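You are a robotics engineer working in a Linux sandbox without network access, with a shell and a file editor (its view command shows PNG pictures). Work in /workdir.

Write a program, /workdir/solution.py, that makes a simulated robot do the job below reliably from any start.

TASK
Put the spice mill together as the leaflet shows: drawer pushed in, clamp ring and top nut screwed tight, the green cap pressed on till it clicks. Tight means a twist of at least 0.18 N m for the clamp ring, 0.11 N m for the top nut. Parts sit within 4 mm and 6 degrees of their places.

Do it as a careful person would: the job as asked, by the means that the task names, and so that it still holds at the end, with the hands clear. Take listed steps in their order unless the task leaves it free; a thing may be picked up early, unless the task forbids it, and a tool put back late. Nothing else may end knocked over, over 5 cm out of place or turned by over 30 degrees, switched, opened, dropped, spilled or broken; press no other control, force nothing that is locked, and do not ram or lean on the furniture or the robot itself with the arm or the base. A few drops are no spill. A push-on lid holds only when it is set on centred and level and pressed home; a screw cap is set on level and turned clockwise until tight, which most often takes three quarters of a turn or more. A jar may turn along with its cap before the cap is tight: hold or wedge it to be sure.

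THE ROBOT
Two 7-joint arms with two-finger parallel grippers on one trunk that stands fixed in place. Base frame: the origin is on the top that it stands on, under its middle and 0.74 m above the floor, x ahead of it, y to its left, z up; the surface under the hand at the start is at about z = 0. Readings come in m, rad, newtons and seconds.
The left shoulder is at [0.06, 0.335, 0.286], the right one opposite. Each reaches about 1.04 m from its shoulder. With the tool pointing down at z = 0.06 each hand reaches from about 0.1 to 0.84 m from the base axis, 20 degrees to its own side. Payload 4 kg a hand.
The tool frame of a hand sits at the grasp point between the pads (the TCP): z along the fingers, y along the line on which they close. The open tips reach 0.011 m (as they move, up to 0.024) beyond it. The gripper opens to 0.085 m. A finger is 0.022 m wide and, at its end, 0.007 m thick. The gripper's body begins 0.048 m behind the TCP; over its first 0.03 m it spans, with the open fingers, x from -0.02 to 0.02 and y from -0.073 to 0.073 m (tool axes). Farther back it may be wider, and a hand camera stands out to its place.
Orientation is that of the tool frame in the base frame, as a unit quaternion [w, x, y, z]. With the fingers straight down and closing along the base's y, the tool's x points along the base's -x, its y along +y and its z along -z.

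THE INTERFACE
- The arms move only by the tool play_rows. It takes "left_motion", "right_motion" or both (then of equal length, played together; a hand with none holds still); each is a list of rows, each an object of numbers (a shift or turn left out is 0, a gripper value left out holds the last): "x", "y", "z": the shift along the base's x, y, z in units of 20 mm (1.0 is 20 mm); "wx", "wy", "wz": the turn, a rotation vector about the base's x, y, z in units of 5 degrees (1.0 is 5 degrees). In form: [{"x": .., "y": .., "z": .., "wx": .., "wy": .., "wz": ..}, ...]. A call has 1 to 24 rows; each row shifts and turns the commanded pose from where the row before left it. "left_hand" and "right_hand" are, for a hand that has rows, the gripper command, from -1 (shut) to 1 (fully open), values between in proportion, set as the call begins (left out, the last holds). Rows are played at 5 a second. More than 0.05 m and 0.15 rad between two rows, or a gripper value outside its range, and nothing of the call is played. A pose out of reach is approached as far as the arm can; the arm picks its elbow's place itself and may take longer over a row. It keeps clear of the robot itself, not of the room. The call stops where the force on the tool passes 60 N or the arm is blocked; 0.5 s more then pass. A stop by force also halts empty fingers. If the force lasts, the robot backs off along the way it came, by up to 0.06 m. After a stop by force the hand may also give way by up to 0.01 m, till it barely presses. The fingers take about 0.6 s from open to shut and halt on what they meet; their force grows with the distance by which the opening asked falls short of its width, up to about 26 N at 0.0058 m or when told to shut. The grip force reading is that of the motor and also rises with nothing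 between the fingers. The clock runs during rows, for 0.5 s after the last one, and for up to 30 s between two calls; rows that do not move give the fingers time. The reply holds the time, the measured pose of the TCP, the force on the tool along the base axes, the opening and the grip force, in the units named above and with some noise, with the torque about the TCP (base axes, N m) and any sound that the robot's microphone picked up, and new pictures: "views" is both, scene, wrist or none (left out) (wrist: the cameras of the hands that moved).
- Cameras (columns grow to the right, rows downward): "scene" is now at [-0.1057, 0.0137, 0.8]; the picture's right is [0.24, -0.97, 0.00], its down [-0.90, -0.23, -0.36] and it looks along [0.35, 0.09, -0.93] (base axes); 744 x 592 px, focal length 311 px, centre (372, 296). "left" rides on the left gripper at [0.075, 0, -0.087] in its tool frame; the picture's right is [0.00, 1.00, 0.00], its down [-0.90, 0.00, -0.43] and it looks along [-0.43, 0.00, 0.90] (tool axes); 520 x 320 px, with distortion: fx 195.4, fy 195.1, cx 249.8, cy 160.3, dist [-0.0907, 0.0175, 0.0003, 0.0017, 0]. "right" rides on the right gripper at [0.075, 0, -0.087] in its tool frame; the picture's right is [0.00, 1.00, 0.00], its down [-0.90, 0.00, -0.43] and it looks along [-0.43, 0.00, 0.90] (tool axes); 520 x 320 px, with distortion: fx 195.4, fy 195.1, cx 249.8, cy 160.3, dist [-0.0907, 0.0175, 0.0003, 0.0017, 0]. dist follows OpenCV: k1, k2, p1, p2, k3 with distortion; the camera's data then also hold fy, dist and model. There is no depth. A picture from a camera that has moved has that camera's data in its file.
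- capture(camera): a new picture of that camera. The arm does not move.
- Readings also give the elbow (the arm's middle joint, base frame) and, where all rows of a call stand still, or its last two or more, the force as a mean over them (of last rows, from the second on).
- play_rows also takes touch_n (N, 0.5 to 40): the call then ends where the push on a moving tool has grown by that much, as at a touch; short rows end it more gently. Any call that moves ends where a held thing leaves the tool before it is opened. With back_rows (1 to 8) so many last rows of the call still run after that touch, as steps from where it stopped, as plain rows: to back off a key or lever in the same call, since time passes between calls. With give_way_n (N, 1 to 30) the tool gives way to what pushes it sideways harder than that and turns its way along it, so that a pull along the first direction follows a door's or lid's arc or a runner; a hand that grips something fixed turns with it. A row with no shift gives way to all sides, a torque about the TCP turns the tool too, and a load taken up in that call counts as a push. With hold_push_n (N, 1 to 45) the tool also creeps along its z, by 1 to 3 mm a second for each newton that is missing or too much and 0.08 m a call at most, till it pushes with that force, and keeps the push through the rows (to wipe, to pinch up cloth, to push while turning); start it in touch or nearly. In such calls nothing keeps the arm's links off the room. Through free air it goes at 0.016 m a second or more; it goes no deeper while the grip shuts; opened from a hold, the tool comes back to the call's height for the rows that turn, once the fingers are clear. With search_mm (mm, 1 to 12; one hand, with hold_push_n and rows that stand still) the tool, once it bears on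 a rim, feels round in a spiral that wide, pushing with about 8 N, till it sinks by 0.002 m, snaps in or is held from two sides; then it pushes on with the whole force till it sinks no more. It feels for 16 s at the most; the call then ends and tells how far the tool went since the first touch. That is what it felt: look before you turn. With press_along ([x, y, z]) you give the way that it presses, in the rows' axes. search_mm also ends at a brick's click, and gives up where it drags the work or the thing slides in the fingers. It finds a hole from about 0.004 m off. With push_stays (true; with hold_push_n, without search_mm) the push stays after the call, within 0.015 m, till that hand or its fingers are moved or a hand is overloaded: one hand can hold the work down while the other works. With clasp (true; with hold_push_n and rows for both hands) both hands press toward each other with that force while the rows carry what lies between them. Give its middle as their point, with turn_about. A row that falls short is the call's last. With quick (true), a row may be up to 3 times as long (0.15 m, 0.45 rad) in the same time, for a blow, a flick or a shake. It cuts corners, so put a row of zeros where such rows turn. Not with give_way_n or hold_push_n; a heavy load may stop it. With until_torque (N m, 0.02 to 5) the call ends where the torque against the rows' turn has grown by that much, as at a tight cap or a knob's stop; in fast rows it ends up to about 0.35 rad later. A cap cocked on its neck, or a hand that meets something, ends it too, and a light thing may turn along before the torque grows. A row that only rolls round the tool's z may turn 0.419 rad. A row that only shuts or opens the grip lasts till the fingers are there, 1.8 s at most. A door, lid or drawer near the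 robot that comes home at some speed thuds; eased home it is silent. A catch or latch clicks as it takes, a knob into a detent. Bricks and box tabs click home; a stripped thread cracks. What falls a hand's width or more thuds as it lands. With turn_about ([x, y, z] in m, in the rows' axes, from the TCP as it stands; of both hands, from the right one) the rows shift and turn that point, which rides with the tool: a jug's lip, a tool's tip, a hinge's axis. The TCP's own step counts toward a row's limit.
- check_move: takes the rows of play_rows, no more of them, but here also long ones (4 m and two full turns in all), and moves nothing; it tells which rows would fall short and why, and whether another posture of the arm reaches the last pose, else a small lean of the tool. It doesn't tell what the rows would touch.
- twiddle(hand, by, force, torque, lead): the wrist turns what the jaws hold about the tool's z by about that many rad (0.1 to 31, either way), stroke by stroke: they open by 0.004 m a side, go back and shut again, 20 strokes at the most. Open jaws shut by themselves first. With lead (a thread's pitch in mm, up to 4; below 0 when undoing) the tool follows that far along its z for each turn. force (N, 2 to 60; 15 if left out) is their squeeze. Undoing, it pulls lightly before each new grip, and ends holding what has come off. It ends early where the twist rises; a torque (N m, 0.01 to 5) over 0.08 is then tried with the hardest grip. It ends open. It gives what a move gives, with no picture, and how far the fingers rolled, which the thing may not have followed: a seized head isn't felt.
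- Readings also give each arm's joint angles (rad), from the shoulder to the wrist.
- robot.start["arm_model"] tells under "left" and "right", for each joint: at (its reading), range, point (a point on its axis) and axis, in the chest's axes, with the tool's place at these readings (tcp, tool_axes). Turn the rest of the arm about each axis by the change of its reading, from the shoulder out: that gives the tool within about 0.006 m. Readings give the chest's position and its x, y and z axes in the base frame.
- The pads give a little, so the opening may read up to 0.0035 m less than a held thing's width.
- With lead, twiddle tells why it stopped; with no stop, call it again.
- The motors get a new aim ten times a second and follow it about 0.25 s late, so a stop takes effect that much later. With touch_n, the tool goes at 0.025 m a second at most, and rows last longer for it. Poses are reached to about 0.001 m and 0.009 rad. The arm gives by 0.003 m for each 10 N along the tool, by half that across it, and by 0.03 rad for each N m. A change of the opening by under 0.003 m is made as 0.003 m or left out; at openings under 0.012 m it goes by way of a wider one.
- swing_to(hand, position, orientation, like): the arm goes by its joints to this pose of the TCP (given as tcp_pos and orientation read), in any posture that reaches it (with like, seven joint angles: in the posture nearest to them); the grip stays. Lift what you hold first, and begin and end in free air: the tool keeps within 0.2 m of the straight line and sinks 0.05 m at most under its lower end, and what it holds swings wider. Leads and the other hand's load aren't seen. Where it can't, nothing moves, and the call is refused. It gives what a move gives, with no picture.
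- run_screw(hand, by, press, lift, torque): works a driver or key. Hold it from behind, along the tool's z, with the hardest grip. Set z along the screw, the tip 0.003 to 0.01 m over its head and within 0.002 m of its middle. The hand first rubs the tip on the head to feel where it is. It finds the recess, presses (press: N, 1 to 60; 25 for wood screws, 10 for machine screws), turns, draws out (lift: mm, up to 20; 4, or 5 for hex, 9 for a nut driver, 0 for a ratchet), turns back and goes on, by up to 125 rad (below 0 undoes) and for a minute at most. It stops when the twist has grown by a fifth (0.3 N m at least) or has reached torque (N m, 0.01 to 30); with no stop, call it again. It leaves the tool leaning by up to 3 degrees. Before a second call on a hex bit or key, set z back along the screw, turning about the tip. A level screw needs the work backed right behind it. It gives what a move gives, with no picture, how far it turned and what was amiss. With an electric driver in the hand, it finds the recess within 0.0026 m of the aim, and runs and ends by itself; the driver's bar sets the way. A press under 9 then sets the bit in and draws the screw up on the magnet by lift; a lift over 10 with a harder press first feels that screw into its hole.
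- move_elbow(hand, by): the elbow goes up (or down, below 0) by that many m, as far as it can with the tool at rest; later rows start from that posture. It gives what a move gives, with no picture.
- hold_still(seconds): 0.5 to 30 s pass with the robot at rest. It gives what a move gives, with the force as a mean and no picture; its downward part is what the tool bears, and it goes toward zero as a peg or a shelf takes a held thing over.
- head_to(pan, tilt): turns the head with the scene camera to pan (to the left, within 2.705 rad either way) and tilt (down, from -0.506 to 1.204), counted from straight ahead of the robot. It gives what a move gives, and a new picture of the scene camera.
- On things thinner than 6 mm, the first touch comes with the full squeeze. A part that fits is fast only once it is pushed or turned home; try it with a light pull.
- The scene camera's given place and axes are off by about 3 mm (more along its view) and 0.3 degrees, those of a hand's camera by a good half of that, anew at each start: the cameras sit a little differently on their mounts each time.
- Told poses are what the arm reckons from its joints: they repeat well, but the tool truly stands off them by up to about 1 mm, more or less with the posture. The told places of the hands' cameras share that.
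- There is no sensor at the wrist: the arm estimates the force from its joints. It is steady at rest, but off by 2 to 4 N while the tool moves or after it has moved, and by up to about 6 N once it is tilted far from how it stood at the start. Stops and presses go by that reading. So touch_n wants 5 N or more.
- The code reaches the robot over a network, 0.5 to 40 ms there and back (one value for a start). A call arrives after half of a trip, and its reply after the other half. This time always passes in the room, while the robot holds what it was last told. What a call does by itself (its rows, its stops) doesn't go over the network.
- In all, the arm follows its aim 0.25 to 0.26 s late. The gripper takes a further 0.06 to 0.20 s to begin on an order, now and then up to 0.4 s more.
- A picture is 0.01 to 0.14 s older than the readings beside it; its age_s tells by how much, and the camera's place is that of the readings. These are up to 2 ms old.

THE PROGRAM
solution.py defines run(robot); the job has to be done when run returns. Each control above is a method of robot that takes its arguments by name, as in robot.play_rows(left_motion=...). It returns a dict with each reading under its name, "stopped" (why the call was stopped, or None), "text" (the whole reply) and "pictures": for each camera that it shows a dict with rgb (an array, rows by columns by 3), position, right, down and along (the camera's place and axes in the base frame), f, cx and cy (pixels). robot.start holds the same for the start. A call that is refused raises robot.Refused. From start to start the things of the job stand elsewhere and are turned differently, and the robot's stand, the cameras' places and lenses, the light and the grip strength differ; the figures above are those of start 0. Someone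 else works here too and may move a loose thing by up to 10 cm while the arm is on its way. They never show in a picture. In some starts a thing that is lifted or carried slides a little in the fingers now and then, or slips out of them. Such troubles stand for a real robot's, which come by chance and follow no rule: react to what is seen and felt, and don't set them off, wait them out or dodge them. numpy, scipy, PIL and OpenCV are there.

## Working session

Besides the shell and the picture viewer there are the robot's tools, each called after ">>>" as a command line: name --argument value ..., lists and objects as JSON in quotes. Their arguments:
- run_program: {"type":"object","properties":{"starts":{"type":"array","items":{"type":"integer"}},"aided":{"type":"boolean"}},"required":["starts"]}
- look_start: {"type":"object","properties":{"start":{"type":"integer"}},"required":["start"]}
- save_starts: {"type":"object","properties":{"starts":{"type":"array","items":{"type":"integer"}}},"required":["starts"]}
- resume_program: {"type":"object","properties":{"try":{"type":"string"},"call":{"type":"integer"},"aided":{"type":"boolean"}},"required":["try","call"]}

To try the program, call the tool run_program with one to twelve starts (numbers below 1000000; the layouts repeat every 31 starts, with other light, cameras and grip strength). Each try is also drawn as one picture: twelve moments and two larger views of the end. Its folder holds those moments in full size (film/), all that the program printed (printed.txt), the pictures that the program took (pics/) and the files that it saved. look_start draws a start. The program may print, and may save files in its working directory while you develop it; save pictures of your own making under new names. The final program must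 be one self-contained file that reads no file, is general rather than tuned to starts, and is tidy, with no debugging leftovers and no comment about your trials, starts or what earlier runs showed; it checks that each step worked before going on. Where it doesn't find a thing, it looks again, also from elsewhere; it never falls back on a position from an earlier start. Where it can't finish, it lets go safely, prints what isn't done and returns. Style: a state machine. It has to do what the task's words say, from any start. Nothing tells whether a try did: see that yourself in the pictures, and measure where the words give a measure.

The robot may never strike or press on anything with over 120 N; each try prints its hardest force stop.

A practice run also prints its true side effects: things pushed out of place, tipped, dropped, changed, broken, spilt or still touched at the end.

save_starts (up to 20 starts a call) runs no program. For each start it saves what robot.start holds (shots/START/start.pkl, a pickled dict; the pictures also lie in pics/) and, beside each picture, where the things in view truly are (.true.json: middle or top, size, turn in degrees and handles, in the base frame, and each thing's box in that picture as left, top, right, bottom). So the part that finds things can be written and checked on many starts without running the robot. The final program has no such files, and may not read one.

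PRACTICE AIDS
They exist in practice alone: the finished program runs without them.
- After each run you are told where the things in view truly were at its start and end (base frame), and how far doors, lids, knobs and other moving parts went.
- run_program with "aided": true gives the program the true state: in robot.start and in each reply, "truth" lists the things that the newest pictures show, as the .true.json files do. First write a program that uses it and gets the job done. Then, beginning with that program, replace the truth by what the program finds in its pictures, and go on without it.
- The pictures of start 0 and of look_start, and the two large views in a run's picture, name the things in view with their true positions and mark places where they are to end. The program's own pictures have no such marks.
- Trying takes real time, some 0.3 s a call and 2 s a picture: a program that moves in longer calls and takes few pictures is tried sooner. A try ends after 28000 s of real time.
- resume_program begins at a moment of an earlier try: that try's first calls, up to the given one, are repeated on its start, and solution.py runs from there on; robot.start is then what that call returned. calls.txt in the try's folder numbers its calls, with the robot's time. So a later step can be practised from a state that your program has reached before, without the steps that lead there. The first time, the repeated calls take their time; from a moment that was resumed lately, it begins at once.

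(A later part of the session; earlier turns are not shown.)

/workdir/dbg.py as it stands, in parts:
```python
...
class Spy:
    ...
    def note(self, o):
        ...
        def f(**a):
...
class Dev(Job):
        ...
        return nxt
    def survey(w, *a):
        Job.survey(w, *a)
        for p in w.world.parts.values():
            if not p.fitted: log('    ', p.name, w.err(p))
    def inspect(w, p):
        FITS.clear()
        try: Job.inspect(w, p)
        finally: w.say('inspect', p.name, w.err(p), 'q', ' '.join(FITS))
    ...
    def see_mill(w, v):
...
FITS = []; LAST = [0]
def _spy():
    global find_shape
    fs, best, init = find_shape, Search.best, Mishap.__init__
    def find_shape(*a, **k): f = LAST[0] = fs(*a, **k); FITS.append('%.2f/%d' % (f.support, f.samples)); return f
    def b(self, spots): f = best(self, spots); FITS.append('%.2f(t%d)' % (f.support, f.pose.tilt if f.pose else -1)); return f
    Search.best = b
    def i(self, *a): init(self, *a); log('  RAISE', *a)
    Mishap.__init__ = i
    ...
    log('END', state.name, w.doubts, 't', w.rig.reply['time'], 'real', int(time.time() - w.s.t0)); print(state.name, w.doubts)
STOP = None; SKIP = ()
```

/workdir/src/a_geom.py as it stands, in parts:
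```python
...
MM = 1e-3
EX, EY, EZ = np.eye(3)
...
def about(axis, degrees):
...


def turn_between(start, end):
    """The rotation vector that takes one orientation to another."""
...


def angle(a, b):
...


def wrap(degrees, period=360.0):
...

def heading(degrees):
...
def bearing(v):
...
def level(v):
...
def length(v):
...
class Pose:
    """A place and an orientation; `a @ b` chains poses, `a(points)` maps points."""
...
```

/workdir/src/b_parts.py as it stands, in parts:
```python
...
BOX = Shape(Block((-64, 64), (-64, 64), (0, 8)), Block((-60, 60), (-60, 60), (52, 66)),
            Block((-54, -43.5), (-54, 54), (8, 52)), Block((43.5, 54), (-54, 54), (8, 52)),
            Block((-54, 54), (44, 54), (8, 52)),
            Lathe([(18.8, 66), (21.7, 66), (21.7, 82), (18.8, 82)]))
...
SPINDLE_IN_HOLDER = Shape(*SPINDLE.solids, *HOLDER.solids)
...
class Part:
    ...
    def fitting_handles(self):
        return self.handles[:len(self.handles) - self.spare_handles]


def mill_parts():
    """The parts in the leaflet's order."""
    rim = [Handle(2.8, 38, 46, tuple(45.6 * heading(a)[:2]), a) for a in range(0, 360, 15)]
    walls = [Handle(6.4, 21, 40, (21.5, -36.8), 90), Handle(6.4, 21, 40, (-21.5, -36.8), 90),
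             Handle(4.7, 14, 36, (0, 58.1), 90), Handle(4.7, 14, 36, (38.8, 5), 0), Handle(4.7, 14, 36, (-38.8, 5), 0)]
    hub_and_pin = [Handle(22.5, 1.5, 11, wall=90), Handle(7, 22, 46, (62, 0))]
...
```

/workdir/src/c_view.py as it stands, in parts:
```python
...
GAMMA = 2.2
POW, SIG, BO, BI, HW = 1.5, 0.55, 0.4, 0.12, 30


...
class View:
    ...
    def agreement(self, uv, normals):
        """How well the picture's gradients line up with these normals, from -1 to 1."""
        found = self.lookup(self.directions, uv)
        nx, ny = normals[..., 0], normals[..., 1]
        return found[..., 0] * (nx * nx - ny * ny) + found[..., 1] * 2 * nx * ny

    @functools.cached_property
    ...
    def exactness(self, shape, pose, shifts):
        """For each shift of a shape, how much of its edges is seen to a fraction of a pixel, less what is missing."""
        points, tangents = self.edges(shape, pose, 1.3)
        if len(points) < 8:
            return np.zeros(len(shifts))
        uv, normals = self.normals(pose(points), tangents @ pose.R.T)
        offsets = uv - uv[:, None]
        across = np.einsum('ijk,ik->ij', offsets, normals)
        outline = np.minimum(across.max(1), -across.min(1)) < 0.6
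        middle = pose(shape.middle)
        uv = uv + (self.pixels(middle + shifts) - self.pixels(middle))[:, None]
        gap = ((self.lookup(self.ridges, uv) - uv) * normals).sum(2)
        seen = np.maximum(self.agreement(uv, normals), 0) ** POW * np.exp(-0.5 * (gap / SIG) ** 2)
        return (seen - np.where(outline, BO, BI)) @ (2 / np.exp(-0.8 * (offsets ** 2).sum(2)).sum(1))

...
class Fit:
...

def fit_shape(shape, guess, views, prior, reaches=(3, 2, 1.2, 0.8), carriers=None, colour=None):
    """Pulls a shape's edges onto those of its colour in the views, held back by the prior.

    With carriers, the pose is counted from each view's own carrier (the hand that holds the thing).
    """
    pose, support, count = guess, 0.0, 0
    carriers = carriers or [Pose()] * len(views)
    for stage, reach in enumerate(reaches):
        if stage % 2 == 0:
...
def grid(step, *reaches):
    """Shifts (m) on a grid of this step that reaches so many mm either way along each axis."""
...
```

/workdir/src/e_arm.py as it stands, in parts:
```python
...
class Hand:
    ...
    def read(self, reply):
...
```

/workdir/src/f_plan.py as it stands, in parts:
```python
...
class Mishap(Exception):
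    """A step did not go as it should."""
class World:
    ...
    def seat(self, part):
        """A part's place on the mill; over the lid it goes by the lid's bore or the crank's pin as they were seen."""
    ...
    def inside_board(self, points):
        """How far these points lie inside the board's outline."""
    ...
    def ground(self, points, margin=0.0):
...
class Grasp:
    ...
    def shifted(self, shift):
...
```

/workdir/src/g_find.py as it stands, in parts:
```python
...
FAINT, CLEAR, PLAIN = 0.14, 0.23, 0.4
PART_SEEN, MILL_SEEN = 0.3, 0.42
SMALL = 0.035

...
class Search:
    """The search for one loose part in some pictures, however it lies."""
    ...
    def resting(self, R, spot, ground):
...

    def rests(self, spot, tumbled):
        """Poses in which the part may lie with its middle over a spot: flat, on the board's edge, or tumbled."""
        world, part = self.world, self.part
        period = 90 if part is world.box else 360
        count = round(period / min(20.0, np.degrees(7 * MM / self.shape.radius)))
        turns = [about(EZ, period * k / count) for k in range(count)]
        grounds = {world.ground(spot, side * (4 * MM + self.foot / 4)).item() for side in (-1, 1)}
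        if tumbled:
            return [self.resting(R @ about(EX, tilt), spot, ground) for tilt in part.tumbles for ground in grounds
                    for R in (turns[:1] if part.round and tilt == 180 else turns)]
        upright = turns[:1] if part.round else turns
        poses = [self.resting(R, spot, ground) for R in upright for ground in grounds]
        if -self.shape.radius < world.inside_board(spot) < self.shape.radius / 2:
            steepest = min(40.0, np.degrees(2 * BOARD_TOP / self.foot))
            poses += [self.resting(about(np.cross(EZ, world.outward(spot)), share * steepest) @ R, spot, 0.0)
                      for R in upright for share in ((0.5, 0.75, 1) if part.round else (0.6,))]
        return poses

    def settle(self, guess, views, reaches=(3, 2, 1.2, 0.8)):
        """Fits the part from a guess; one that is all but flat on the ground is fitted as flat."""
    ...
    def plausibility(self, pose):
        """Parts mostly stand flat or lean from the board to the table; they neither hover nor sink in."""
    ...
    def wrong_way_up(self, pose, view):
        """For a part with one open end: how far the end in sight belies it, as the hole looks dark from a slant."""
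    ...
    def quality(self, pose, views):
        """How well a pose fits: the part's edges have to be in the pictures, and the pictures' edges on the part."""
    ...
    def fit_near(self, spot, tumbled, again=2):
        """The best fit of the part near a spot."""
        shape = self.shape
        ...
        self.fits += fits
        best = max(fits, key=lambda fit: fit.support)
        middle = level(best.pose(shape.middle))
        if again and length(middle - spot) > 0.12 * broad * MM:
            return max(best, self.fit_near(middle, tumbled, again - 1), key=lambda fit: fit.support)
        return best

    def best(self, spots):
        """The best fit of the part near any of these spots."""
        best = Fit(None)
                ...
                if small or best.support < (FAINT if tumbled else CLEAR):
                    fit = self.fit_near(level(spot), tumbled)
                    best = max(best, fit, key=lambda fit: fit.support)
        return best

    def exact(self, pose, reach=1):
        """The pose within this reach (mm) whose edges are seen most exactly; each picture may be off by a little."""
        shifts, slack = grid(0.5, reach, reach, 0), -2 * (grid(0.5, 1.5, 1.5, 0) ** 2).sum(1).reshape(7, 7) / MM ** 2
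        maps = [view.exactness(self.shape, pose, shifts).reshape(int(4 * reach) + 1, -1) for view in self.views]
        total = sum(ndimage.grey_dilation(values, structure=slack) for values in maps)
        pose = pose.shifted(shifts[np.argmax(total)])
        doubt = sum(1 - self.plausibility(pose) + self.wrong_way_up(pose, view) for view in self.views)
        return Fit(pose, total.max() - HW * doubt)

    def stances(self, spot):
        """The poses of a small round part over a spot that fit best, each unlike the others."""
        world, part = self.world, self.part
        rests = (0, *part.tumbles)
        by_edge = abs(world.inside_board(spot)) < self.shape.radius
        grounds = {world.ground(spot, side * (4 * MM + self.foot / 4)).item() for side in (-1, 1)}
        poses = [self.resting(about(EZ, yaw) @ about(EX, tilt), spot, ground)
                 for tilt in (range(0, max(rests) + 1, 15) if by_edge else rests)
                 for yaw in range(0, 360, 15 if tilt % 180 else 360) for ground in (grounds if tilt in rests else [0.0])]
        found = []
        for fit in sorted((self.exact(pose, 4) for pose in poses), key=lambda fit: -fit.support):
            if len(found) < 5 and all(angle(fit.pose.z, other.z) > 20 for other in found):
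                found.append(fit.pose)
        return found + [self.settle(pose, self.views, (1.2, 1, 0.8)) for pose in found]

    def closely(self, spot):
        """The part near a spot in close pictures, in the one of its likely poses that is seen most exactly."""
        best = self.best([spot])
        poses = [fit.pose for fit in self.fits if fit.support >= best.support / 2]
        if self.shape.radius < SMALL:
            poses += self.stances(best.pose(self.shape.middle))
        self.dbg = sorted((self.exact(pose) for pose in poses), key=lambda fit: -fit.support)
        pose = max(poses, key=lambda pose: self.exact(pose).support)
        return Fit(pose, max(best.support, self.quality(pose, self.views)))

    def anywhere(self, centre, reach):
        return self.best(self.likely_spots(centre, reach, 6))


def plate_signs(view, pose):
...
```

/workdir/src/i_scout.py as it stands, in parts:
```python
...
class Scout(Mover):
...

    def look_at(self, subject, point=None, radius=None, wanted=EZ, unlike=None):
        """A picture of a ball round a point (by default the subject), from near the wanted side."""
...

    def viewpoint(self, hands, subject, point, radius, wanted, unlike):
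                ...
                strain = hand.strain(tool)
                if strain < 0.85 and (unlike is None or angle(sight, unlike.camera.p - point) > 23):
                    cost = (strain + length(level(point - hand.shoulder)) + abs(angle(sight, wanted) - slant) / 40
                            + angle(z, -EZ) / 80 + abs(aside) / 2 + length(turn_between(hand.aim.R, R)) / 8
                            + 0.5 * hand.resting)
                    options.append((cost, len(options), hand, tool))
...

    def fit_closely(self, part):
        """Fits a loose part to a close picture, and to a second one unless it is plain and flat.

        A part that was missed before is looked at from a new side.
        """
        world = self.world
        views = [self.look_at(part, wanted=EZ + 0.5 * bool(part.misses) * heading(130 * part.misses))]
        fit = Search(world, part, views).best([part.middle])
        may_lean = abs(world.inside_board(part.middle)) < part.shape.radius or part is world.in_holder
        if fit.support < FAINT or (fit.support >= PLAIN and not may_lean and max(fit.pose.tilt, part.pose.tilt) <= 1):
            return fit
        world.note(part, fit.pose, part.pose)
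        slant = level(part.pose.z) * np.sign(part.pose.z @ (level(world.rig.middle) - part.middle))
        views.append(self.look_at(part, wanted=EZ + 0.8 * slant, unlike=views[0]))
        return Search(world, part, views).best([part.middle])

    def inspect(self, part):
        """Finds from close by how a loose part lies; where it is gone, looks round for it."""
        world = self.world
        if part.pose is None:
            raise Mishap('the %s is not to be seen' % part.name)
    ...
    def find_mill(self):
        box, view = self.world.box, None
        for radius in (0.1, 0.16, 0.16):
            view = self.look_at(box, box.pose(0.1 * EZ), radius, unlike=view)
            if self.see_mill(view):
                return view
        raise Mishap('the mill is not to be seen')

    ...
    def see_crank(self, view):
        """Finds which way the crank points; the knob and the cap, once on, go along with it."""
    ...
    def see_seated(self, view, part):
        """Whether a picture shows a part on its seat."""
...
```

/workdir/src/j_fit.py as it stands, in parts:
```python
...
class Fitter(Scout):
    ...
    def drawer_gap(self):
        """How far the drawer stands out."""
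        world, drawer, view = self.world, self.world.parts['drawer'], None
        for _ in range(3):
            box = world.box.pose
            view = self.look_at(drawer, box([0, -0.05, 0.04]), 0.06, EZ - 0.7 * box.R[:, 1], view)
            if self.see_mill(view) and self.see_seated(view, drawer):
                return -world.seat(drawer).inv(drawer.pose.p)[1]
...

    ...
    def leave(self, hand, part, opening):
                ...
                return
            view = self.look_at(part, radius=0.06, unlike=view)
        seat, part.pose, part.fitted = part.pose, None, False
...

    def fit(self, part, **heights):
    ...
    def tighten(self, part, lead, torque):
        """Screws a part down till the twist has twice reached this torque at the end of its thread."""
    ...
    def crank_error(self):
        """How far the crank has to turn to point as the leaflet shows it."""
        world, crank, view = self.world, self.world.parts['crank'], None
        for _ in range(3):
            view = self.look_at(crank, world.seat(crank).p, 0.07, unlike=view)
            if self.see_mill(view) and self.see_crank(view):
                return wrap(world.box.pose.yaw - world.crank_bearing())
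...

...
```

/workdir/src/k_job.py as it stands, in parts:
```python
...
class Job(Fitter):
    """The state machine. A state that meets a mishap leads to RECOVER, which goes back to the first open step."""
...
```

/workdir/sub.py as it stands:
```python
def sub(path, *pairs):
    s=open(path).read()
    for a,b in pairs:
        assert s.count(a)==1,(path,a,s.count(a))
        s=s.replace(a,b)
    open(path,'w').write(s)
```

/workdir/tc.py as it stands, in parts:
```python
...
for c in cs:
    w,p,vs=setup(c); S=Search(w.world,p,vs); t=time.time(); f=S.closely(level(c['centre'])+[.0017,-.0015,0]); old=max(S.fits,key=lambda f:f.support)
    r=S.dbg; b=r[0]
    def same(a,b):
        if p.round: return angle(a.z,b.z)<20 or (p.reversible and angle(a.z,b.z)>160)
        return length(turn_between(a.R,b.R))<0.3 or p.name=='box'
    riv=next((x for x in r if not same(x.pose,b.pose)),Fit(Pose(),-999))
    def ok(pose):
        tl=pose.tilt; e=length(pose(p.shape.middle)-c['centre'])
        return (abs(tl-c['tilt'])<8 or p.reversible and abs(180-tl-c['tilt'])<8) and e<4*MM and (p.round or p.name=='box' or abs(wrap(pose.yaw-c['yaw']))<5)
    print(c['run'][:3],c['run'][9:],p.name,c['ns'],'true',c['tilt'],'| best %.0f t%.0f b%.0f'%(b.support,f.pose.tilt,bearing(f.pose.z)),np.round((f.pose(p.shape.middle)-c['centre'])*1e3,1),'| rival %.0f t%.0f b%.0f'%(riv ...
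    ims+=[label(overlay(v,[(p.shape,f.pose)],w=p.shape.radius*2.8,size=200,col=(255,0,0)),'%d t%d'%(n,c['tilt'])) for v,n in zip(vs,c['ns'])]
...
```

```bash
cd /workdir && python3 - <<'EOF'
from sub import sub
sub('src/g_find.py',("""        return found + [self.settle(pose, self.views, (1.2, 1, 0.8)) for pose in found]
""","""        return found
"""),
("""        poses = [fit.pose for fit in self.fits if fit.support >= best.support / 2]
        if self.shape.radius < SMALL:
            poses += self.stances(best.pose(self.shape.middle))
        self.dbg = sorted((self.exact(pose) for pose in poses), key=lambda fit: -fit.support)
        pose = max(poses, key=lambda pose: self.exact(pose).support)
        return Fit(pose, max(best.support, self.quality(pose, self.views)))
""","""        poses = [fit.pose for fit in self.fits if fit.support >= best.support / 2]
        rough = [fit.pose for fit in ranked(self.exact(pose, 8) for pose in poses)[:3]]
        if self.shape.radius < SMALL:
            rough += self.stances(best.pose(self.shape.middle))
        poses += [self.settle(pose, self.views, (1.2, 1, 0.8)) for pose in rough]
        self.dbg = ranked(Fit(pose, self.exact(pose).support) for pose in poses)
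        exact = self.dbg[0]
        return Fit(exact.pose, max(best.support, self.quality(exact.pose, self.views), CLEAR * (exact.support > 15)))
"""),
("for fit in sorted((self.exact(pose, 4) for pose in poses), key=lambda fit: -fit.support):","for fit in ranked(self.exact(pose, 4) for pose in poses):"))
sub('src/c_view.py',("def fit_shape(",'''def ranked(fits):
    return sorted(fits, key=lambda fit: -fit.support)


def fit_shape('''))
EOF
./both tc.py "drawer,crank,lid,knob,burr ring" "spindle,cap,top nut,clamp ring,lock collar,thrust washer" | awk '{print}' | cut -c1-150; grep -n "spindle" runs/030_start41/log.txt | head
```

```text
029 2 drawer [83, 85] true 0 | best 676 t0 b-117 [0.6 0.8 0. ] | rival 422 t0 b125 | q0.37 13s  
029 2 burr ring [121, 126] true 0 | best 110 t0 b-152 [ 1.  -0.1  0. ] | rival -52 t90 b165 | q0.31 1s  
029 8 drawer [84, 86] true 0 | best 617 t0 b-67 [ 0.5 -0.2  0. ] | rival 389 t0 b9 | q0.30 15s  
029 8 drawer [123, 125] true 0 | best 599 t0 b157 [-0.1 -0.1  0.1] | rival 347 t0 b135 | q0.31 37s  
029 8 drawer [135, 137] true 0 | best 617 t0 b-94 [0.1 0.3 0. ] | rival 368 t0 b-45 | q0.33 30s  
029 8 drawer [236, 238] true 0 | best 588 t0 b166 [0.1 0.5 0. ] | rival 312 t0 b154 | q0.31 11s  
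029 8 drawer [345, 347] true 0 | best 520 t0 b-55 [ 0.2 -0.1  0. ] | rival 318 t0 b3 | q0.28 10s  
029 8 burr ring [385] true 0 | best 91 t0 b94 [ 0.4 -0.1 -0. ] | rival -16 t90 b-63 | q0.42 1s  
030 41 drawer [70, 72] true 0 | best 559 t0 b-130 [-0.3  0.1  0. ] | rival 75 t0 b-42 | q0.32 7s  
030 41 burr ring [101, 103] true 0 | best 127 t0 b-147 [ 0.1  0.6 -0. ] | rival 6 t27 b-99 | q0.34 4s  
030 5 drawer [62, 64] true 0 | best 557 t0 b143 [ 0.7  0.4 -0. ] | rival 373 t0 b110 | q0.27 9s  
030 5 burr ring [92, 94] true 0 | best 85 t0 b174 [ 0.4  0.5 -0. ] | rival -56 t90 b162 | q0.28 2s  
030 5 burr ring [104] true 0 | best 72 t0 b107 [-0.3 -0.5 -0. ] | rival -20 t90 b-16 | q0.46 1s  
030 5 lid [220, 222] true 0 | best 293 t0 b-154 [ 0.3 -0.1 -0. ] | rival -999 t0 b0 | q0.36 0s  
030 5 crank [262, 264] true 0 | best 164 t0 b85 [-0.3 -0.6 -0.2] | rival 115 t0 b-72 | q0.44 2s  
030 5 knob [368, 370] true 90 | best 14 t89 b93 [ 0.4  0.5 -0.8] | rival -27 t0 b-81 | q0.30 1s  
030 5 knob [382] true 180 | best 6 t0 b142 [ 1.   1.7 -0. ] | rival -26 t90 b-60 | q0.49 1s  
033 62 drawer [70, 73] true 0 | best 584 t0 b67 [-0.8 -0.2  0. ] | rival 261 t0 b93 | q0.24 9s  
033 62 drawer [82, 84] true 0 | best 566 t0 b30 [-1.4 -0.9 -0. ] | rival 379 t0 b124 | q0.23 8s  
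033 62 burr ring [113, 115] true 0 | best 130 t0 b-144 [-0.5 -0.5 -0. ] | rival -51 t90 b-76 | q0.31 2s  
033 62 lid [227, 229] true 0 | best 326 t0 b142 [-0.4 -0.7 -0. ] | rival -999 t0 b0 | q0.42 0s  
033 62 crank [268, 271] true 0 | best 155 t0 b-4 [ 0.1  1.4 -0.2] | rival 90 t0 b126 | q0.44 3s  
033 62 crank [283] true 0 | best 84 t0 b-17 [ 0.3  0.2 -0.2] | rival 61 t0 b-124 | q0.52 1s  
033 62 knob [404, 406] true 0 | best 66 t0 b34 [-0.4 -0.2 -0. ] | rival -49 t89 b121 | q0.41 3s  
033 62 knob [418] true 0 | best 14 t0 b-17 [-1.1  0.4 -0. ] | rival -26 t90 b-75 | q0.47 1s  
033 70 drawer [112, 114] true 0 | best 746 t0 b-34 [ 0.3 -0.7  0. ] | rival 133 t0 b-81 | q0.36 8s  
033 70 drawer [126, 128] true 0 | best 612 t0 b-137 [1.8 0.4 0. ] | rival 388 t0 b-52 | q0.34 9s  
033 70 burr ring [156, 160] true 0 | best 148 t0 b-145 [ 0.9 -0.4 -0. ] | rival -51 t90 b-60 | q0.33 2s  
033 70 lid [268, 270] true 0 | best 299 t0 b163 [-1.1 -0.3  0. ] | rival -999 t0 b0 | q0.40 0s  
033 70 crank [308, 310] true 0 | best 186 t0 b115 [ 0.2 -0.5 -0.2] | rival 133 t0 b-156 | q0.33 2s  
033 70 knob [390, 392] true 0 | best 68 t0 b-70 [ 0.5 -0.8  0. ] | rival -33 t45 b-9 | q0.42 3s  
033 70 knob [402, 404] true 0 | best 71 t0 b110 [ 0.4 -0.7  0.1] | rival -52 t90 b-107 | q0.37 1s  
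034 64 knob [37, 39] true 90 | best 2 t91 b87 [-0.5 -0.1 -0.8] | rival -22 t90 b173 | q0.29 1s  
034 64 knob [37, 41] true 90 | best 3 t91 b86 [-0.6 -0.1 -0.9] | rival -17 t89 b-4 | q0.29 1s  
034 64 knob [37, 43] true 90 | best 30 t90 b-96 [-0.3  0.8 -0.8] | rival -37 t0 b-126 | q0.30 1s  
034 67 knob [38, 40] true 90 | best 23 t89 b-87 [-0.8 -1.6 -1.3] | rival -25 t0 b81 | q0.27 1s  
034 67 knob [38, 43] true 90 | best -14 t90 b-86 [ 0.6 -0.1 -1.5] | rival -53 t90 b9 | q0.18 1s  
034 67 knob [38, 45] true 90 | best 13 t90 b94 [ 0.5  0.6 -1.3] | rival -33 t90 b4 | q0.19 2s  
034 75 burr ring [29, 31] true 29 | best 98 t30 b-178 [0.1 0.7 0.6] | rival -36 t61 b48 | q0.23 7s  
034 75 burr ring [29, 33] true 29 | best 56 t24 b-177 [-0.9  0.  -2.4] | rival -46 t60 b59 | q0.23 7s  
034 75 burr ring [29, 35] true 29 | best 79 t30 b-178 [-0.1  0.6 -0.3] | rival -12 t60 b16 | q0.23 8s  
029 2 clamp ring [147, 153] true 0 | best 170 t0 b142 [0.2 0.  0. ] | rival 41 t180 b-89 | q0.36 17s  
029 8 clamp ring [402, 409] true 0 | best 182 t0 b142 [-0.5  0.4  0. ] | rival 24 t180 b11 | q0.44 15s  
029 8 clamp ring [425] true 0 | best 142 t0 b61 [ 0.3 -0.3  0.1] | rival 87 t180 b-77 | q0.44 1s  
030 41 clamp ring [123] true 0 | best 75 t0 b87 [ 0.2 -0.2  0. ] | rival 9 t180 b-113 | q0.42 2s  
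030 41 spindle [153, 155] true 5 | best -13 t2 b-148 [ 1.2  3.5 -0.5] | rival -999 t0 b0 | q0.19 1s  
030 41 spindle [182, 184] true 5 | best 44 t5 b-126 [-0.7 -0.2 -0.5] | rival -999 t0 b0 | q0.30 1s  
030 41 spindle [218, 220] true 5 | best 27 t6 b-128 [-0.2 -0.2 -0.5] | rival -999 t0 b0 | q0.29 1s  
030 41 spindle [252, 254] true 5 | best -12 t2 b145 [-1.5 -4.1 -0.5] | rival -999 t0 b0 | q0.14 1s oldwrong WRONG
030 41 spindle [281, 283] true 5 | best -31 t2 b-54 [ 3.5  2.6 -0.5] | rival -999 t0 b0 | q0.13 1s oldwrong WRONG
030 5 clamp ring [128, 130] true 0 | best 207 t0 b145 [ 0.8  0.5 -0. ] | rival 121 t180 b-13 | q0.38 3s  
030 5 spindle [162, 164] true 0 | best 39 t0 b94 [ 0.  -0.8 -0.5] | rival -999 t0 b0 | q0.29 0s  
030 5 thrust washer [244] true 0 | best 46 t0 b-165 [ 0.4 -0.2  0. ] | rival -17 t90 b95 | q0.53 1s  
030 5 lock collar [289, 291] true 0 | best 18 t0 b-107 [ 0.7 -0.3  0. ] | rival -30 t90 b42 | q0.23 2s  
030 5 top nut [311, 313] true 32 | best 47 t34 b-180 [ 0.6 -0.   0.4] | rival 6 t13 b172 | q0.23 7s  
030 5 top nut [328, 330] true 0 | best 120 t0 b-154 [-0.2  0.4 -0.4] | rival -8 t180 b97 | q0.40 1s  
030 5 cap [403] true 0 | best 31 t0 b-144 [-0.5 -0.3 -0.5] | rival 15 t180 b114 | q0.40 1s  
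030 5 cap [474] true 0 | best 50 t0 b159 [-0.   1.1 -0.5] | rival 27 t180 b127 | q0.63 1s  
032 11 cap [30, 32] true 0 | best 85 t0 b-84 [-1.3  0.6 -0.6] | rival 8 t180 b66 | q0.58 7s  
032 3 cap [27] true 0 | best 50 t0 b-60 [ 0.5  0.3 -0.5] | rival 7 t180 b-127 | q0.62 1s  
033 62 clamp ring [135, 137] true 0 | best 185 t0 b109 [-0.2 -0.9 -0.1] | rival 63 t180 b-46 | q0.39 5s  
033 62 spindle [167, 169] true 0 | best 79 t0 b75 [ 0.2 -0.6 -0.5] | rival -999 t0 b0 | q0.31 0s  
033 62 thrust washer [249] true 0 | best 38 t0 b77 [-1.1 -0.6 -0. ] | rival -10 t90 b62 | q0.60 2s  
033 62 lock collar [306, 308] true 0 | best 53 t0 b125 [-1.5 -0.1 -0. ] | rival -22 t90 b15 | q0.36 1s  
033 62 lock collar [350] true 0 | best 9 t0 b53 [ 0.3  0.5 -0. ] | rival -15 t90 b-14 | q0.48 1s  
033 62 top nut [368] true 0 | best 120 t0 b174 [ 0.2 -0.5 -0.5] | rival -2 t180 b-171 | q0.64 1s  
033 62 cap [439, 441] true 180 | best 51 t180 b73 [-0.2 -0.7 -0.5] | rival -6 t135 b-110 | q0.45 1s  
033 62 cap [593, 595] true 180 | best 52 t180 b-70 [-0.4 -0.2 -0.5] | rival 17 t135 b-49 | q0.44 1s oldwrong 
033 62 cap [609, 611] true 90 | best 37 t90 b-168 [-1.2  0.8  0.4] | rival 6 t0 b103 | q0.42 2s oldwrong 
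033 62 cap [764] true 90 | best 19 t89 b15 [ 0.  -0.3  0.1] | rival 8 t90 b-165 | q0.40 1s oldwrong 
033 62 cap [812] true 90 | best 19 t89 b-32 [ 0.5 -0.7  0. ] | rival 11 t89 b149 | q0.38 1s oldwrong 
033 62 cap [865, 867] true 90 | best 39 t90 b-31 [ 0.2 -0.9  0.6] | rival 12 t89 b150 | q0.37 1s oldwrong 
033 62 cap [880, 882] true 0 | best 114 t0 b-29 [-0.3 -1.  -0.5] | rival 41 t180 b-26 | q0.72 1s  
033 70 clamp ring [182, 184] true 0 | best 185 t0 b-41 [ 0.3 -1.   0. ] | rival 53 t180 b136 | q0.30 17s  
033 70 spindle [223, 225] true 0 | best 115 t0 b104 [ 0.1 -0.7 -0.5] | rival -999 t0 b0 | q0.38 0s  
033 70 thrust washer [288] true 0 | best 25 t0 b171 [ 0.1 -1.8 -0. ] | rival -17 t90 b-93 | q0.40 1s  
033 70 lock collar [329] true 0 | best 21 t0 b-60 [ 0.9 -0.3  0. ] | rival -10 t90 b-135 | q0.44 0s  
033 70 top nut [348, 350] true 0 | best 204 t0 b163 [-0.8 -0.7 -0.5] | rival 2 t180 b-169 | q0.38 1s  
033 70 cap [425] true 0 | best 64 t0 b3 [ 0.4 -0.9 -0.5] | rival 38 t180 b134 | q0.63 1s  
034 64 top nut [29, 31] true 90 | best 70 t90 b179 [-0.   0.9  0.6] | rival 27 t92 b0 | q0.23 6s  
034 64 top nut [29, 33] true 90 | best 71 t90 b179 [-0.   0.9  0.6] | rival 24 t92 b1 | q0.23 6s  
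034 64 top nut [29, 35] true 90 | best 68 t91 b180 [-0.3  0.6 -0.1] | rival 26 t92 b-0 | q0.23 4s  
034 67 top nut [30, 32] true 33 | best 75 t34 b180 [-0.7 -0.5  1.4] | rival 27 t15 b-59 | q0.23 4s  
034 67 top nut [30, 34] true 33 | best 77 t35 b-180 [-0.7 -0.5  1.4] | rival 27 t15 b-59 | q0.23 5s  
034 67 top nut [30, 36] true 33 | best 83 t34 b180 [-0.9 -0.6  0.8] | rival 12 t14 b53 | q0.24 5s  
034 74 top nut [29, 31] true 33 | best 64 t33 b-90 [ 1.1  0.5 -2.1] | rival -11 t28 b74 | q0.24 7s  
034 74 top nut [29, 33] true 33 | best 63 t32 b-92 [ 1.2  0.4 -2.3] | rival -9 t56 b-94 | q0.23 8s  
034 74 top nut [29, 35] true 33 | best 57 t33 b-93 [2.  0.8 0.1] | rival 10 t28 b-132 | q0.23 6s  
034 74 cap [37, 40] true 90 | best 25 t90 b179 [ 0.1  0.9 -2.6] | rival 10 t16 b-53 | q0.31 5s oldwrong 
034 74 cap [37, 42] true 90 | best 52 t91 b-179 [ 1.2  1.5 -0.1] | rival 18 t154 b-139 | q0.37 5s oldwrong 
034 74 cap [37, 44] true 90 | best 53 t91 b-179 [ 1.2  1.5 -0.2] | rival 20 t154 b-139 | q0.40 5s oldwrong 
034 74 clamp ring [56, 58] true 90 | best 68 t90 b74 [ 1.8 -0.   0.4] | rival 65 t91 b-105 | q0.26 2s  
034 74 clamp ring [56, 60] true 90 | best 57 t91 b74 [ 1.4 -0.6 -0.7] | rival 51 t90 b-106 | q0.26 2s  
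034 74 clamp ring [56, 62] true 90 | best 50 t90 b76 [ 1.6 -0.7  0.3] | rival 49 t90 b-106 | q0.24 2s  
034 75 cap [38, 40] true 134 | best 58 t136 b-21 [-0.3 -1.   0. ] | rival 13 t180 b157 | q0.40 2s  
034 75 cap [38, 42] true 134 | best 43 t135 b-20 [-0.3 -0.9  0.7] | rival 1 t0 b-120 | q0.36 1s  
034 75 cap [38, 44] true 134 | best 38 t135 b-21 [-0.3 -0.9 -0.3] | rival 0 t0 b153 | q0.40 1s oldwrong 
034 75 top nut [58, 60] true 90 | best 0 t91 b-92 [-1.5 -3.1 -0.2] | rival -0 t92 b91 | q0.15 2s oldwrong 
034 75 top nut [58, 62] true 90 | best 42 t89 b-88 [-1.9 -3.9 -0.3] | rival -13 t0 b-162 | q0.23 2s oldwrong WRONG
034 75 top nut [58, 64] true 90 | best 20 t91 b-87 [ 0.2 -3.3 -0.4] | rival -12 t90 b89 | q0.23 1s  
034 75 top nut [76, 78] true 180 | best 11 t180 b-37 [-4.7 -1.9 -0.5] | rival -16 t0 b16 | q0.20 2s oldwrong WRONG
034 75 top nut [76, 81] true 180 | best 27 t180 b-159 [-2.3 -3.2 -0.5] | rival -14 t0 b-15 | q0.23 1s oldwrong WRONG
034 75 top nut [76, 83] true 180 | best 15 t180 b-106 [ 1.4 -2.3 -0.5] | rival -36 t90 b14 | q0.10 2s  
6:     spindle at [391 218  77] tilt 0/0 err [ 1.1 -2.  -0.5]
61:  RAISE the spindle is not where it was seen
62:  #155 t439 inspect spindle LOST q 0.14(t0) 0.21(t0)
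66:     spindle at [386 213  77] tilt 0/5 err [-1.4 -2.1 -0.5]
76:  RAISE the spindle is not where it was seen
77:  #192 t526 inspect spindle LOST q 0.14(t0) 0.11(t0) 0.22(t0) 0.12(t0) 0.34(t0)
81:     spindle at [387 215  78] tilt 0/5 err [ 0.1  0.2 -0.5]
91:  RAISE the spindle is not where it was seen
92:  #226 t603 inspect spindle LOST q 0.07(t0) 0.16(t0) 0.06(t0) 0.21(t0)
96:     spindle at [386 214  77] tilt 0/5 err [-1.2 -1.  -0.5]
```

```bash
cd /workdir && python3 - <<'EOF'
from sub import sub
s=open('src/g_find.py').read()
a=s.index("    def exact(self"); b=s.index("    def anywhere(")
s=s[:a]+'''    def exact(self, pose, reach=1):
        """The pose within this reach (mm) whose edges are seen most exactly; each picture may be off by a little."""
        shifts, slack = grid(0.5, reach, reach, 0), -2 * (grid(0.5, 1.5, 1.5, 0) ** 2).sum(1).reshape(7, 7) / MM ** 2
        maps = [view.exactness(self.shape, pose, shifts).reshape(4 * reach + 1, -1) for view in self.views]
        total = sum(ndimage.grey_dilation(values, structure=slack) for values in maps)
        pose = pose.shifted(shifts[np.argmax(total)])
        doubt = sum(1 - self.plausibility(pose) + self.wrong_way_up(pose, view) for view in self.views)
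        return Fit(pose, total.max() - SURE * doubt)

    def stances(self, spot):
        """Of all the ways in which a round part can stand, lie or lean over a spot, the best few that are unlike."""
        world, holder = self.world, self.shape is SPINDLE_IN_HOLDER
        rests = (0, 2.5, 5) if holder else (0, *self.part.tumbles)
        by_edge = abs(world.inside_board(spot)) < self.shape.radius and not holder
        grounds = {world.ground(spot, side * (4 * MM + self.foot / 4)).item() for side in (-1, 1)}
        poses = [self.resting(about(EZ, yaw) @ about(EX, tilt), spot, ground)
                 for tilt in (range(0, max(rests) + 1, 15) if by_edge else rests)
                 for yaw in range(0, 360, 15 if tilt % 180 else 360) for ground in (grounds if tilt in rests else [0.0])]
        found = []
        for fit in ranked(self.exact(pose, 8 if holder else 4) for pose in poses):
            if len(found) < 5 and not any(self.part.alike(fit.pose, other) for other in found):
                found.append(fit.pose)
        return found

    def closely(self, spot):
        """The part near a spot in close pictures, in the pose that is seen most exactly, and that pose's lead."""
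        best = self.best([spot])
        poses = [fit.pose for fit in self.fits if fit.support >= best.support / 2]
        rough = [fit.pose for fit in ranked(self.exact(pose, 8) for pose in poses)[:3]]
        if self.shape.radius < SMALL or self.shape is SPINDLE_IN_HOLDER:
            rough += self.stances(best.pose(self.shape.middle))
        poses += [self.settle(pose, self.views, (1.2, 1, 0.8)) for pose in rough]
        fits = ranked(Fit(pose, self.exact(pose).support) for pose in poses)
        pose, exactness = fits[0].pose, fits[0].support
        lead = exactness - max([fit.support for fit in fits if not self.part.alike(fit.pose, pose)], default=0)
        return Fit(pose, max(best.support, self.quality(pose, self.views), CLEAR * (exactness > SURE / 2))), lead

'''+s[b:]
s=s.replace("SMALL = 0.035","SURE = 30\nSMALL = 0.035")
s=s.replace("best = max(fits, key=lambda fit: fit.support)","best = ranked(fits)[0]").replace("return max(best, self.fit_near(middle, tumbled, again - 1), key=lambda fit: fit.support)","return ranked([best, self.fit_near(middle, tumbled, again - 1)])[0]")
s=s.replace("""                    fit = self.fit_near(level(spot), tumbled)
                    best = max(best, fit, key=lambda fit: fit.support)
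""","""                    best = ranked([best, self.fit_near(level(spot), tumbled)])[0]
""")
s=s.replace("""        grounds = {world.ground(spot, side * (4 * MM + self.foot / 4)).item() for side in (-1, 1)}
""","""        grounds = self.grounds(spot)
""")
s=s.replace("""    def rests(self""",'''    def grounds(self, spot):
        """The heights of what the part may stand on at a spot."""
        return {self.world.ground(spot, side * (4 * MM + self.foot / 4)).item() for side in (-1, 1)}

    def rests(self''')
open('src/g_find.py','w').write(s)
sub('src/c_view.py',("POW, SIG, BO, BI, HW = 1.5, 0.55, 0.4, 0.12, 30\n",""),("** POW * np.exp(-0.5 * (gap / SIG) ** 2)","** 1.5 * np.exp(-0.5 * (gap / 0.55) ** 2)"),("np.where(outline, BO, BI)","np.where(outline, 0.4, 0.12)"))
sub('src/b_parts.py',("""        return self.handles[:len(self.handles) - self.spare_handles]
""",'''        return self.handles[:len(self.handles) - self.spare_handles]

    def alike(self, a, b):
        """Whether two poses are much the same way for this part to lie."""
        if self.round or self.shape is BOX:
            return abs(wrap(angle(a.z, b.z), 180 if self.reversible else 360)) < 20
        return length(turn_between(a.R, b.R)) < 0.3
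'''))
s=open('src/i_scout.py').read()
a=s.index("    def fit_closely"); b=s.index("    def inspect(")
s=s[:a]+'''    def fit_closely(self, part):
        """Fits a loose part to close pictures from more and more sides, till it is sure how the part lies.

        A part that was missed before is looked at from a new side.
        """
        world, views = self.world, []
        wanted = EZ + 0.5 * bool(part.misses) * heading(130 * part.misses)
        while True:
            views.append(self.look_at(part, wanted=wanted, unlike=views))
            fit, lead = Search(world, part, views).closely(part.middle)
            if fit.support < FAINT or len(views) == 4:
                return fit
            may_lean = abs(world.inside_board(part.middle)) < part.shape.radius or part is world.in_holder
            plain = fit.support >= PLAIN and not may_lean and max(fit.pose.tilt, part.pose.tilt) <= 1
            if lead > SURE and (plain or len(views) > 1):
                return fit
            world.note(part, fit.pose, part.pose)
            wanted = EZ + 1.3 * level(part.pose.z) * np.sign(part.pose.z @ (world.rig.middle - part.middle)[[0, 1, 0]] * 1)

'''+s[b:]
s=s.replace("""            wanted = EZ + 1.3 * level(part.pose.z) * np.sign(part.pose.z @ (world.rig.middle - part.middle)[[0, 1, 0]] * 1)
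""","""            toward_robot = np.sign(part.pose.z @ level(world.rig.middle - part.middle))
            wanted = EZ + 1.3 * level(part.pose.z) * toward_robot * (1, 1, -1, 0)[len(views)]
""")
s=s.replace("wanted=EZ, unlike=None)","wanted=EZ, unlike=())").replace("""and, if given, `unlike` another.\"\"\"""","""and `unlike` these views.\"\"\"""")
s=s.replace("""                if strain < 0.85 and (unlike is None or angle(sight, unlike.camera.p - point) > 23):""","""                if strain < 0.85:""")
s=s.replace("""                            + 0.5 * hand.resting)""","""                            + 0.5 * hand.resting + 4 * any(angle(sight, view.camera.p - point) < 23 for view in unlike))""")
s=s.replace("""        box, view = self.world.box, None
        for radius in (0.1, 0.16, 0.16):
            view = self.look_at(box, box.pose(0.1 * EZ), radius, unlike=view)
            if self.see_mill(view):
                return view
""","""        box, views = self.world.box, []
        for radius in (0.1, 0.16, 0.16):
            views.append(self.look_at(box, box.pose(0.1 * EZ), radius, unlike=views))
            if self.see_mill(views[-1]):
                return views[-1]
""")
open('src/i_scout.py','w').write(s)
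sub('src/j_fit.py',
("""        world, drawer, view = self.world, self.world.parts['drawer'], None
        for _ in range(3):
            box = world.box.pose
            view = self.look_at(drawer, box([0, -0.05, 0.04]), 0.06, EZ - 0.7 * box.R[:, 1], view)
            if self.see_mill(view) and self.see_seated(view, drawer):""","""        world, drawer, views = self.world, self.world.parts['drawer'], []
        for _ in range(3):
            box = world.box.pose
            views.append(self.look_at(drawer, box([0, -0.05, 0.04]), 0.06, EZ - 0.7 * box.R[:, 1], views))
            if self.see_mill(views[-1]) and self.see_seated(views[-1], drawer):"""),
("radius=0.06, unlike=view)","radius=0.06, unlike=[view])"),
("""        world, crank, view = self.world, self.world.parts['crank'], None
        for _ in range(3):
            view = self.look_at(crank, world.seat(crank).p, 0.07, unlike=view)
            if self.see_mill(view) and self.see_crank(view):""","""        world, crank, views = self.world, self.world.parts['crank'], []
        for _ in range(3):
            views.append(self.look_at(crank, world.seat(crank).p, 0.07, unlike=views))
            if self.see_mill(views[-1]) and self.see_crank(views[-1]):"""))
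sub('dbg.py',("fs, best, init = find_shape, Search.best, Mishap.__init__","fs, best, init = find_shape, Search.closely, Mishap.__init__"),
("""    def b(self, spots): f = best(self, spots); FITS.append('%.2f(t%d)' % (f.support, f.pose.tilt if f.pose else -1)); return f
    Search.best = b""","""    def b(self, spots): f, l = best(self, spots); FITS.append('%.2f(t%d,b%d,L%d)' % (f.support, round(f.pose.tilt), bearing(f.pose.z), l)); return f, l
    Search.closely = b"""))
sub('tc.py',("f=S.closely(level(c['centre'])+[.0017,-.0015,0])","f,lead=S.closely(level(c['centre'])+[.0017,-.0015,0])"),("    r=S.dbg; b=r[0]\n",""),("    riv=next((x for x in r if not same(x.pose,b.pose)),Fit(Pose(),-999))\n",""),
("(b.support,f.pose.tilt,bearing(f.pose.z))","(S.exact(f.pose).support,f.pose.tilt,bearing(f.pose.z))"),("'| rival %.0f t%.0f b%.0f'%(riv.support,riv.pose.tilt,bearing(riv.pose.z))","'| lead %.0f'%lead"))
EOF
grep -n "unlike" src/*.py; ./both tc.py "spindle,box" "cap,hopper,lid" | cut -c1-150
```

```text
src/g_find.py:229:        """Of all the ways in which a round part can stand, lie or lean over a spot, the best few that are unlike."""
src/i_scout.py:30:    def look_at(self, subject, point=None, radius=None, wanted=EZ, unlike=()):
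src/i_scout.py:34:        hand, tool = self.viewpoint(hands, subject, point, radius or subject.shape.radius, wanted, unlike)
src/i_scout.py:38:    def viewpoint(self, hands, subject, point, radius, wanted, unlike):
src/i_scout.py:39:        """The hand and its pose for a close look that is out of its own shadow and `unlike` these views."""
src/i_scout.py:54:                            + 0.5 * hand.resting + 4 * any(angle(sight, view.camera.p - point) < 23 for view in unlike))
src/i_scout.py:133:            views.append(self.look_at(part, wanted=wanted, unlike=views))
src/i_scout.py:222:            views.append(self.look_at(box, box.pose(0.1 * EZ), radius, unlike=views))
src/j_fit.py:319:            view = self.look_at(part, radius=0.06, unlike=[view])
src/j_fit.py:412:            views.append(self.look_at(crank, world.seat(crank).p, 0.07, unlike=views))
029 2 box [35] true 0 | best 177 t0 b99 [1.3 0.1 0. ] | lead 177 | q0.40 2s  
029 8 box [34, 41] true 0 | best 285 t0 b-113 [-1.6 -1.4 -0. ] | lead 285 | q0.29 8s  
029 8 box [202, 207] true 0 | best 386 t0 b-104 [ 0.2  0.4 -0. ] | lead 386 | q0.36 6s  
029 8 box [303, 308] true 0 | best 378 t0 b-137 [ 0.3  0.5 -0.1] | lead 378 | q0.35 5s  
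030 41 box [30, 32] true 0 | best 134 t0 b-145 [0.7 0.7 0. ] | lead 134 | q0.32 3s  
030 41 spindle [153, 155] true 5 | best 29 t6 b-126 [-0.6  0.1  0.6] | lead 29 | q0.32 4s  
030 41 spindle [182, 184] true 5 | best 51 t5 b-121 [-1.   0.   0.6] | lead 51 | q0.30 6s  
030 41 spindle [218, 220] true 5 | best 27 t6 b-128 [-0.2 -0.2 -0.5] | lead 27 | q0.29 8s  
030 41 spindle [252, 254] true 5 | best 11 t5 b-129 [-0.5  0.6  0.6] | lead 11 | q0.22 6s oldwrong 
030 41 spindle [281, 283] true 5 | best -9 t4 b-141 [0.3 2.3 0.6] | lead -9 | q0.22 6s oldwrong 
030 5 box [27, 29] true 0 | best 289 t0 b159 [-1.2 -0.1 -0. ] | lead 289 | q0.35 4s  
030 5 spindle [162, 164] true 0 | best 39 t0 b88 [ 0.  -0.7 -0.5] | lead 39 | q0.29 5s  
033 62 box [30, 33] true 6 | best 369 t6 b-177 [-1.3 -0.6 -0.8] | lead 369 | q0.32 5s  
033 62 spindle [167, 169] true 0 | best 79 t0 b75 [ 0.2 -0.6 -0.5] | lead 79 | q0.31 5s  
033 70 box [31, 33] true 0 | best 152 t0 b-173 [ 2.7 -0.4 -0. ] | lead 152 | q0.23 6s  
033 70 box [71, 73] true 0 | best 168 t0 b-164 [ 2.8 -0.6 -0. ] | lead 168 | q0.23 5s  
033 70 spindle [223, 225] true 0 | best 115 t0 b104 [ 0.1 -0.7 -0.5] | lead 115 | q0.38 5s  
030 5 hopper [183, 185] true 15 | best 497 t15 b-1 [-0.2 -0.5 -0.9] | lead 497 | q0.40 2s  
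030 5 hopper [198, 200] true 0 | best 358 t0 b140 [-0.1 -0.2 -0. ] | lead 358 | q0.37 1s  
030 5 lid [220, 222] true 0 | best 293 t0 b-154 [ 0.3 -0.1 -0. ] | lead 293 | q0.36 0s  
030 5 cap [403] true 0 | best 31 t0 b-144 [-0.5 -0.3 -0.5] | lead 15 | q0.40 1s  
030 5 cap [474] true 0 | best 50 t0 b159 [-0.   1.1 -0.5] | lead 23 | q0.63 1s  
032 11 cap [30, 32] true 0 | best 85 t0 b-84 [-1.3  0.6 -0.6] | lead 76 | q0.58 10s  
032 3 cap [27] true 0 | best 50 t0 b-60 [ 0.5  0.3 -0.5] | lead 43 | q0.62 1s  
033 62 hopper [189, 191] true 18 | best 696 t18 b-1 [-0.5 -0.  -0.9] | lead 696 | q0.47 4s  
033 62 hopper [204, 206] true 0 | best 400 t0 b58 [-0.5 -0.8 -0. ] | lead 400 | q0.40 1s  
033 62 lid [227, 229] true 0 | best 326 t0 b142 [-0.4 -0.7 -0. ] | lead 326 | q0.42 1s  
033 62 cap [439, 441] true 180 | best 51 t180 b73 [-0.2 -0.7 -0.5] | lead 57 | q0.45 1s  
033 62 cap [593, 595] true 180 | best 52 t180 b-70 [-0.4 -0.2 -0.5] | lead 35 | q0.44 2s oldwrong 
033 62 cap [609, 611] true 90 | best 37 t90 b-168 [-1.2  0.8  0.4] | lead 30 | q0.42 2s oldwrong 
033 62 cap [764] true 90 | best 19 t89 b15 [ 0.  -0.3  0.1] | lead 11 | q0.40 1s oldwrong 
033 62 cap [812] true 90 | best 19 t89 b-32 [ 0.5 -0.7  0. ] | lead 8 | q0.38 1s oldwrong 
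033 62 cap [865, 867] true 90 | best 39 t90 b-31 [ 0.2 -0.9  0.6] | lead 27 | q0.37 3s oldwrong 
033 62 cap [880, 882] true 0 | best 114 t0 b-29 [-0.3 -1.  -0.5] | lead 73 | q0.72 2s  
033 70 hopper [244, 246] true 0 | best 372 t0 b33 [ 0.6 -0.8 -0. ] | lead 372 | q0.40 1s  
033 70 lid [268, 270] true 0 | best 299 t0 b163 [-1.1 -0.3  0. ] | lead 299 | q0.40 0s  
033 70 cap [425] true 0 | best 64 t0 b3 [ 0.4 -0.9 -0.5] | lead 26 | q0.63 1s  
034 74 cap [37, 40] true 90 | best 25 t90 b179 [ 0.1  0.9 -2.6] | lead 16 | q0.31 8s oldwrong 
034 74 cap [37, 42] true 90 | best 52 t91 b-179 [ 1.2  1.5 -0.1] | lead 34 | q0.37 6s oldwrong 
034 74 cap [37, 44] true 90 | best 53 t91 b-179 [ 1.2  1.5 -0.2] | lead 33 | q0.40 5s oldwrong 
034 75 cap [38, 40] true 134 | best 58 t136 b-21 [-0.3 -1.   0. ] | lead 45 | q0.40 2s  
034 75 cap [38, 42] true 134 | best 43 t135 b-20 [-0.3 -0.9  0.7] | lead 42 | q0.36 1s  
034 75 cap [38, 44] true 134 | best 38 t135 b-21 [-0.3 -0.9 -0.3] | lead 38 | q0.40 1s oldwrong 
```

```bash
cd /workdir && python3 - <<'EOF'
from sub import sub
sub('dbg.py',("""    def survey(w, *a):""","""    def tighten(w, part, **k):
        real = w.rig.twiddle
        if SHORT and part.name == 'top nut':
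            def short(hand, **o):
                r = dict(real(hand, **{**o, 'by': 1.5})); r['fingers rolled'] = 20; r['stopped'] = r['stopped'] or 'torque asked'
                part.pose = Pose(w.world.seat(part).p + 0.0055 * EZ, part.pose.R); return r
            w.rig.twiddle = short
        try: Job.tighten(w, part, **k)
        finally: w.rig.twiddle = real
    def survey(w, *a):"""),("STOP = None; SKIP = ()","STOP = None; SKIP = (); SHORT = False"))
EOF
./mk dev "SHORT=True"; cp -r src bak/08
```

```text
(no output)
```

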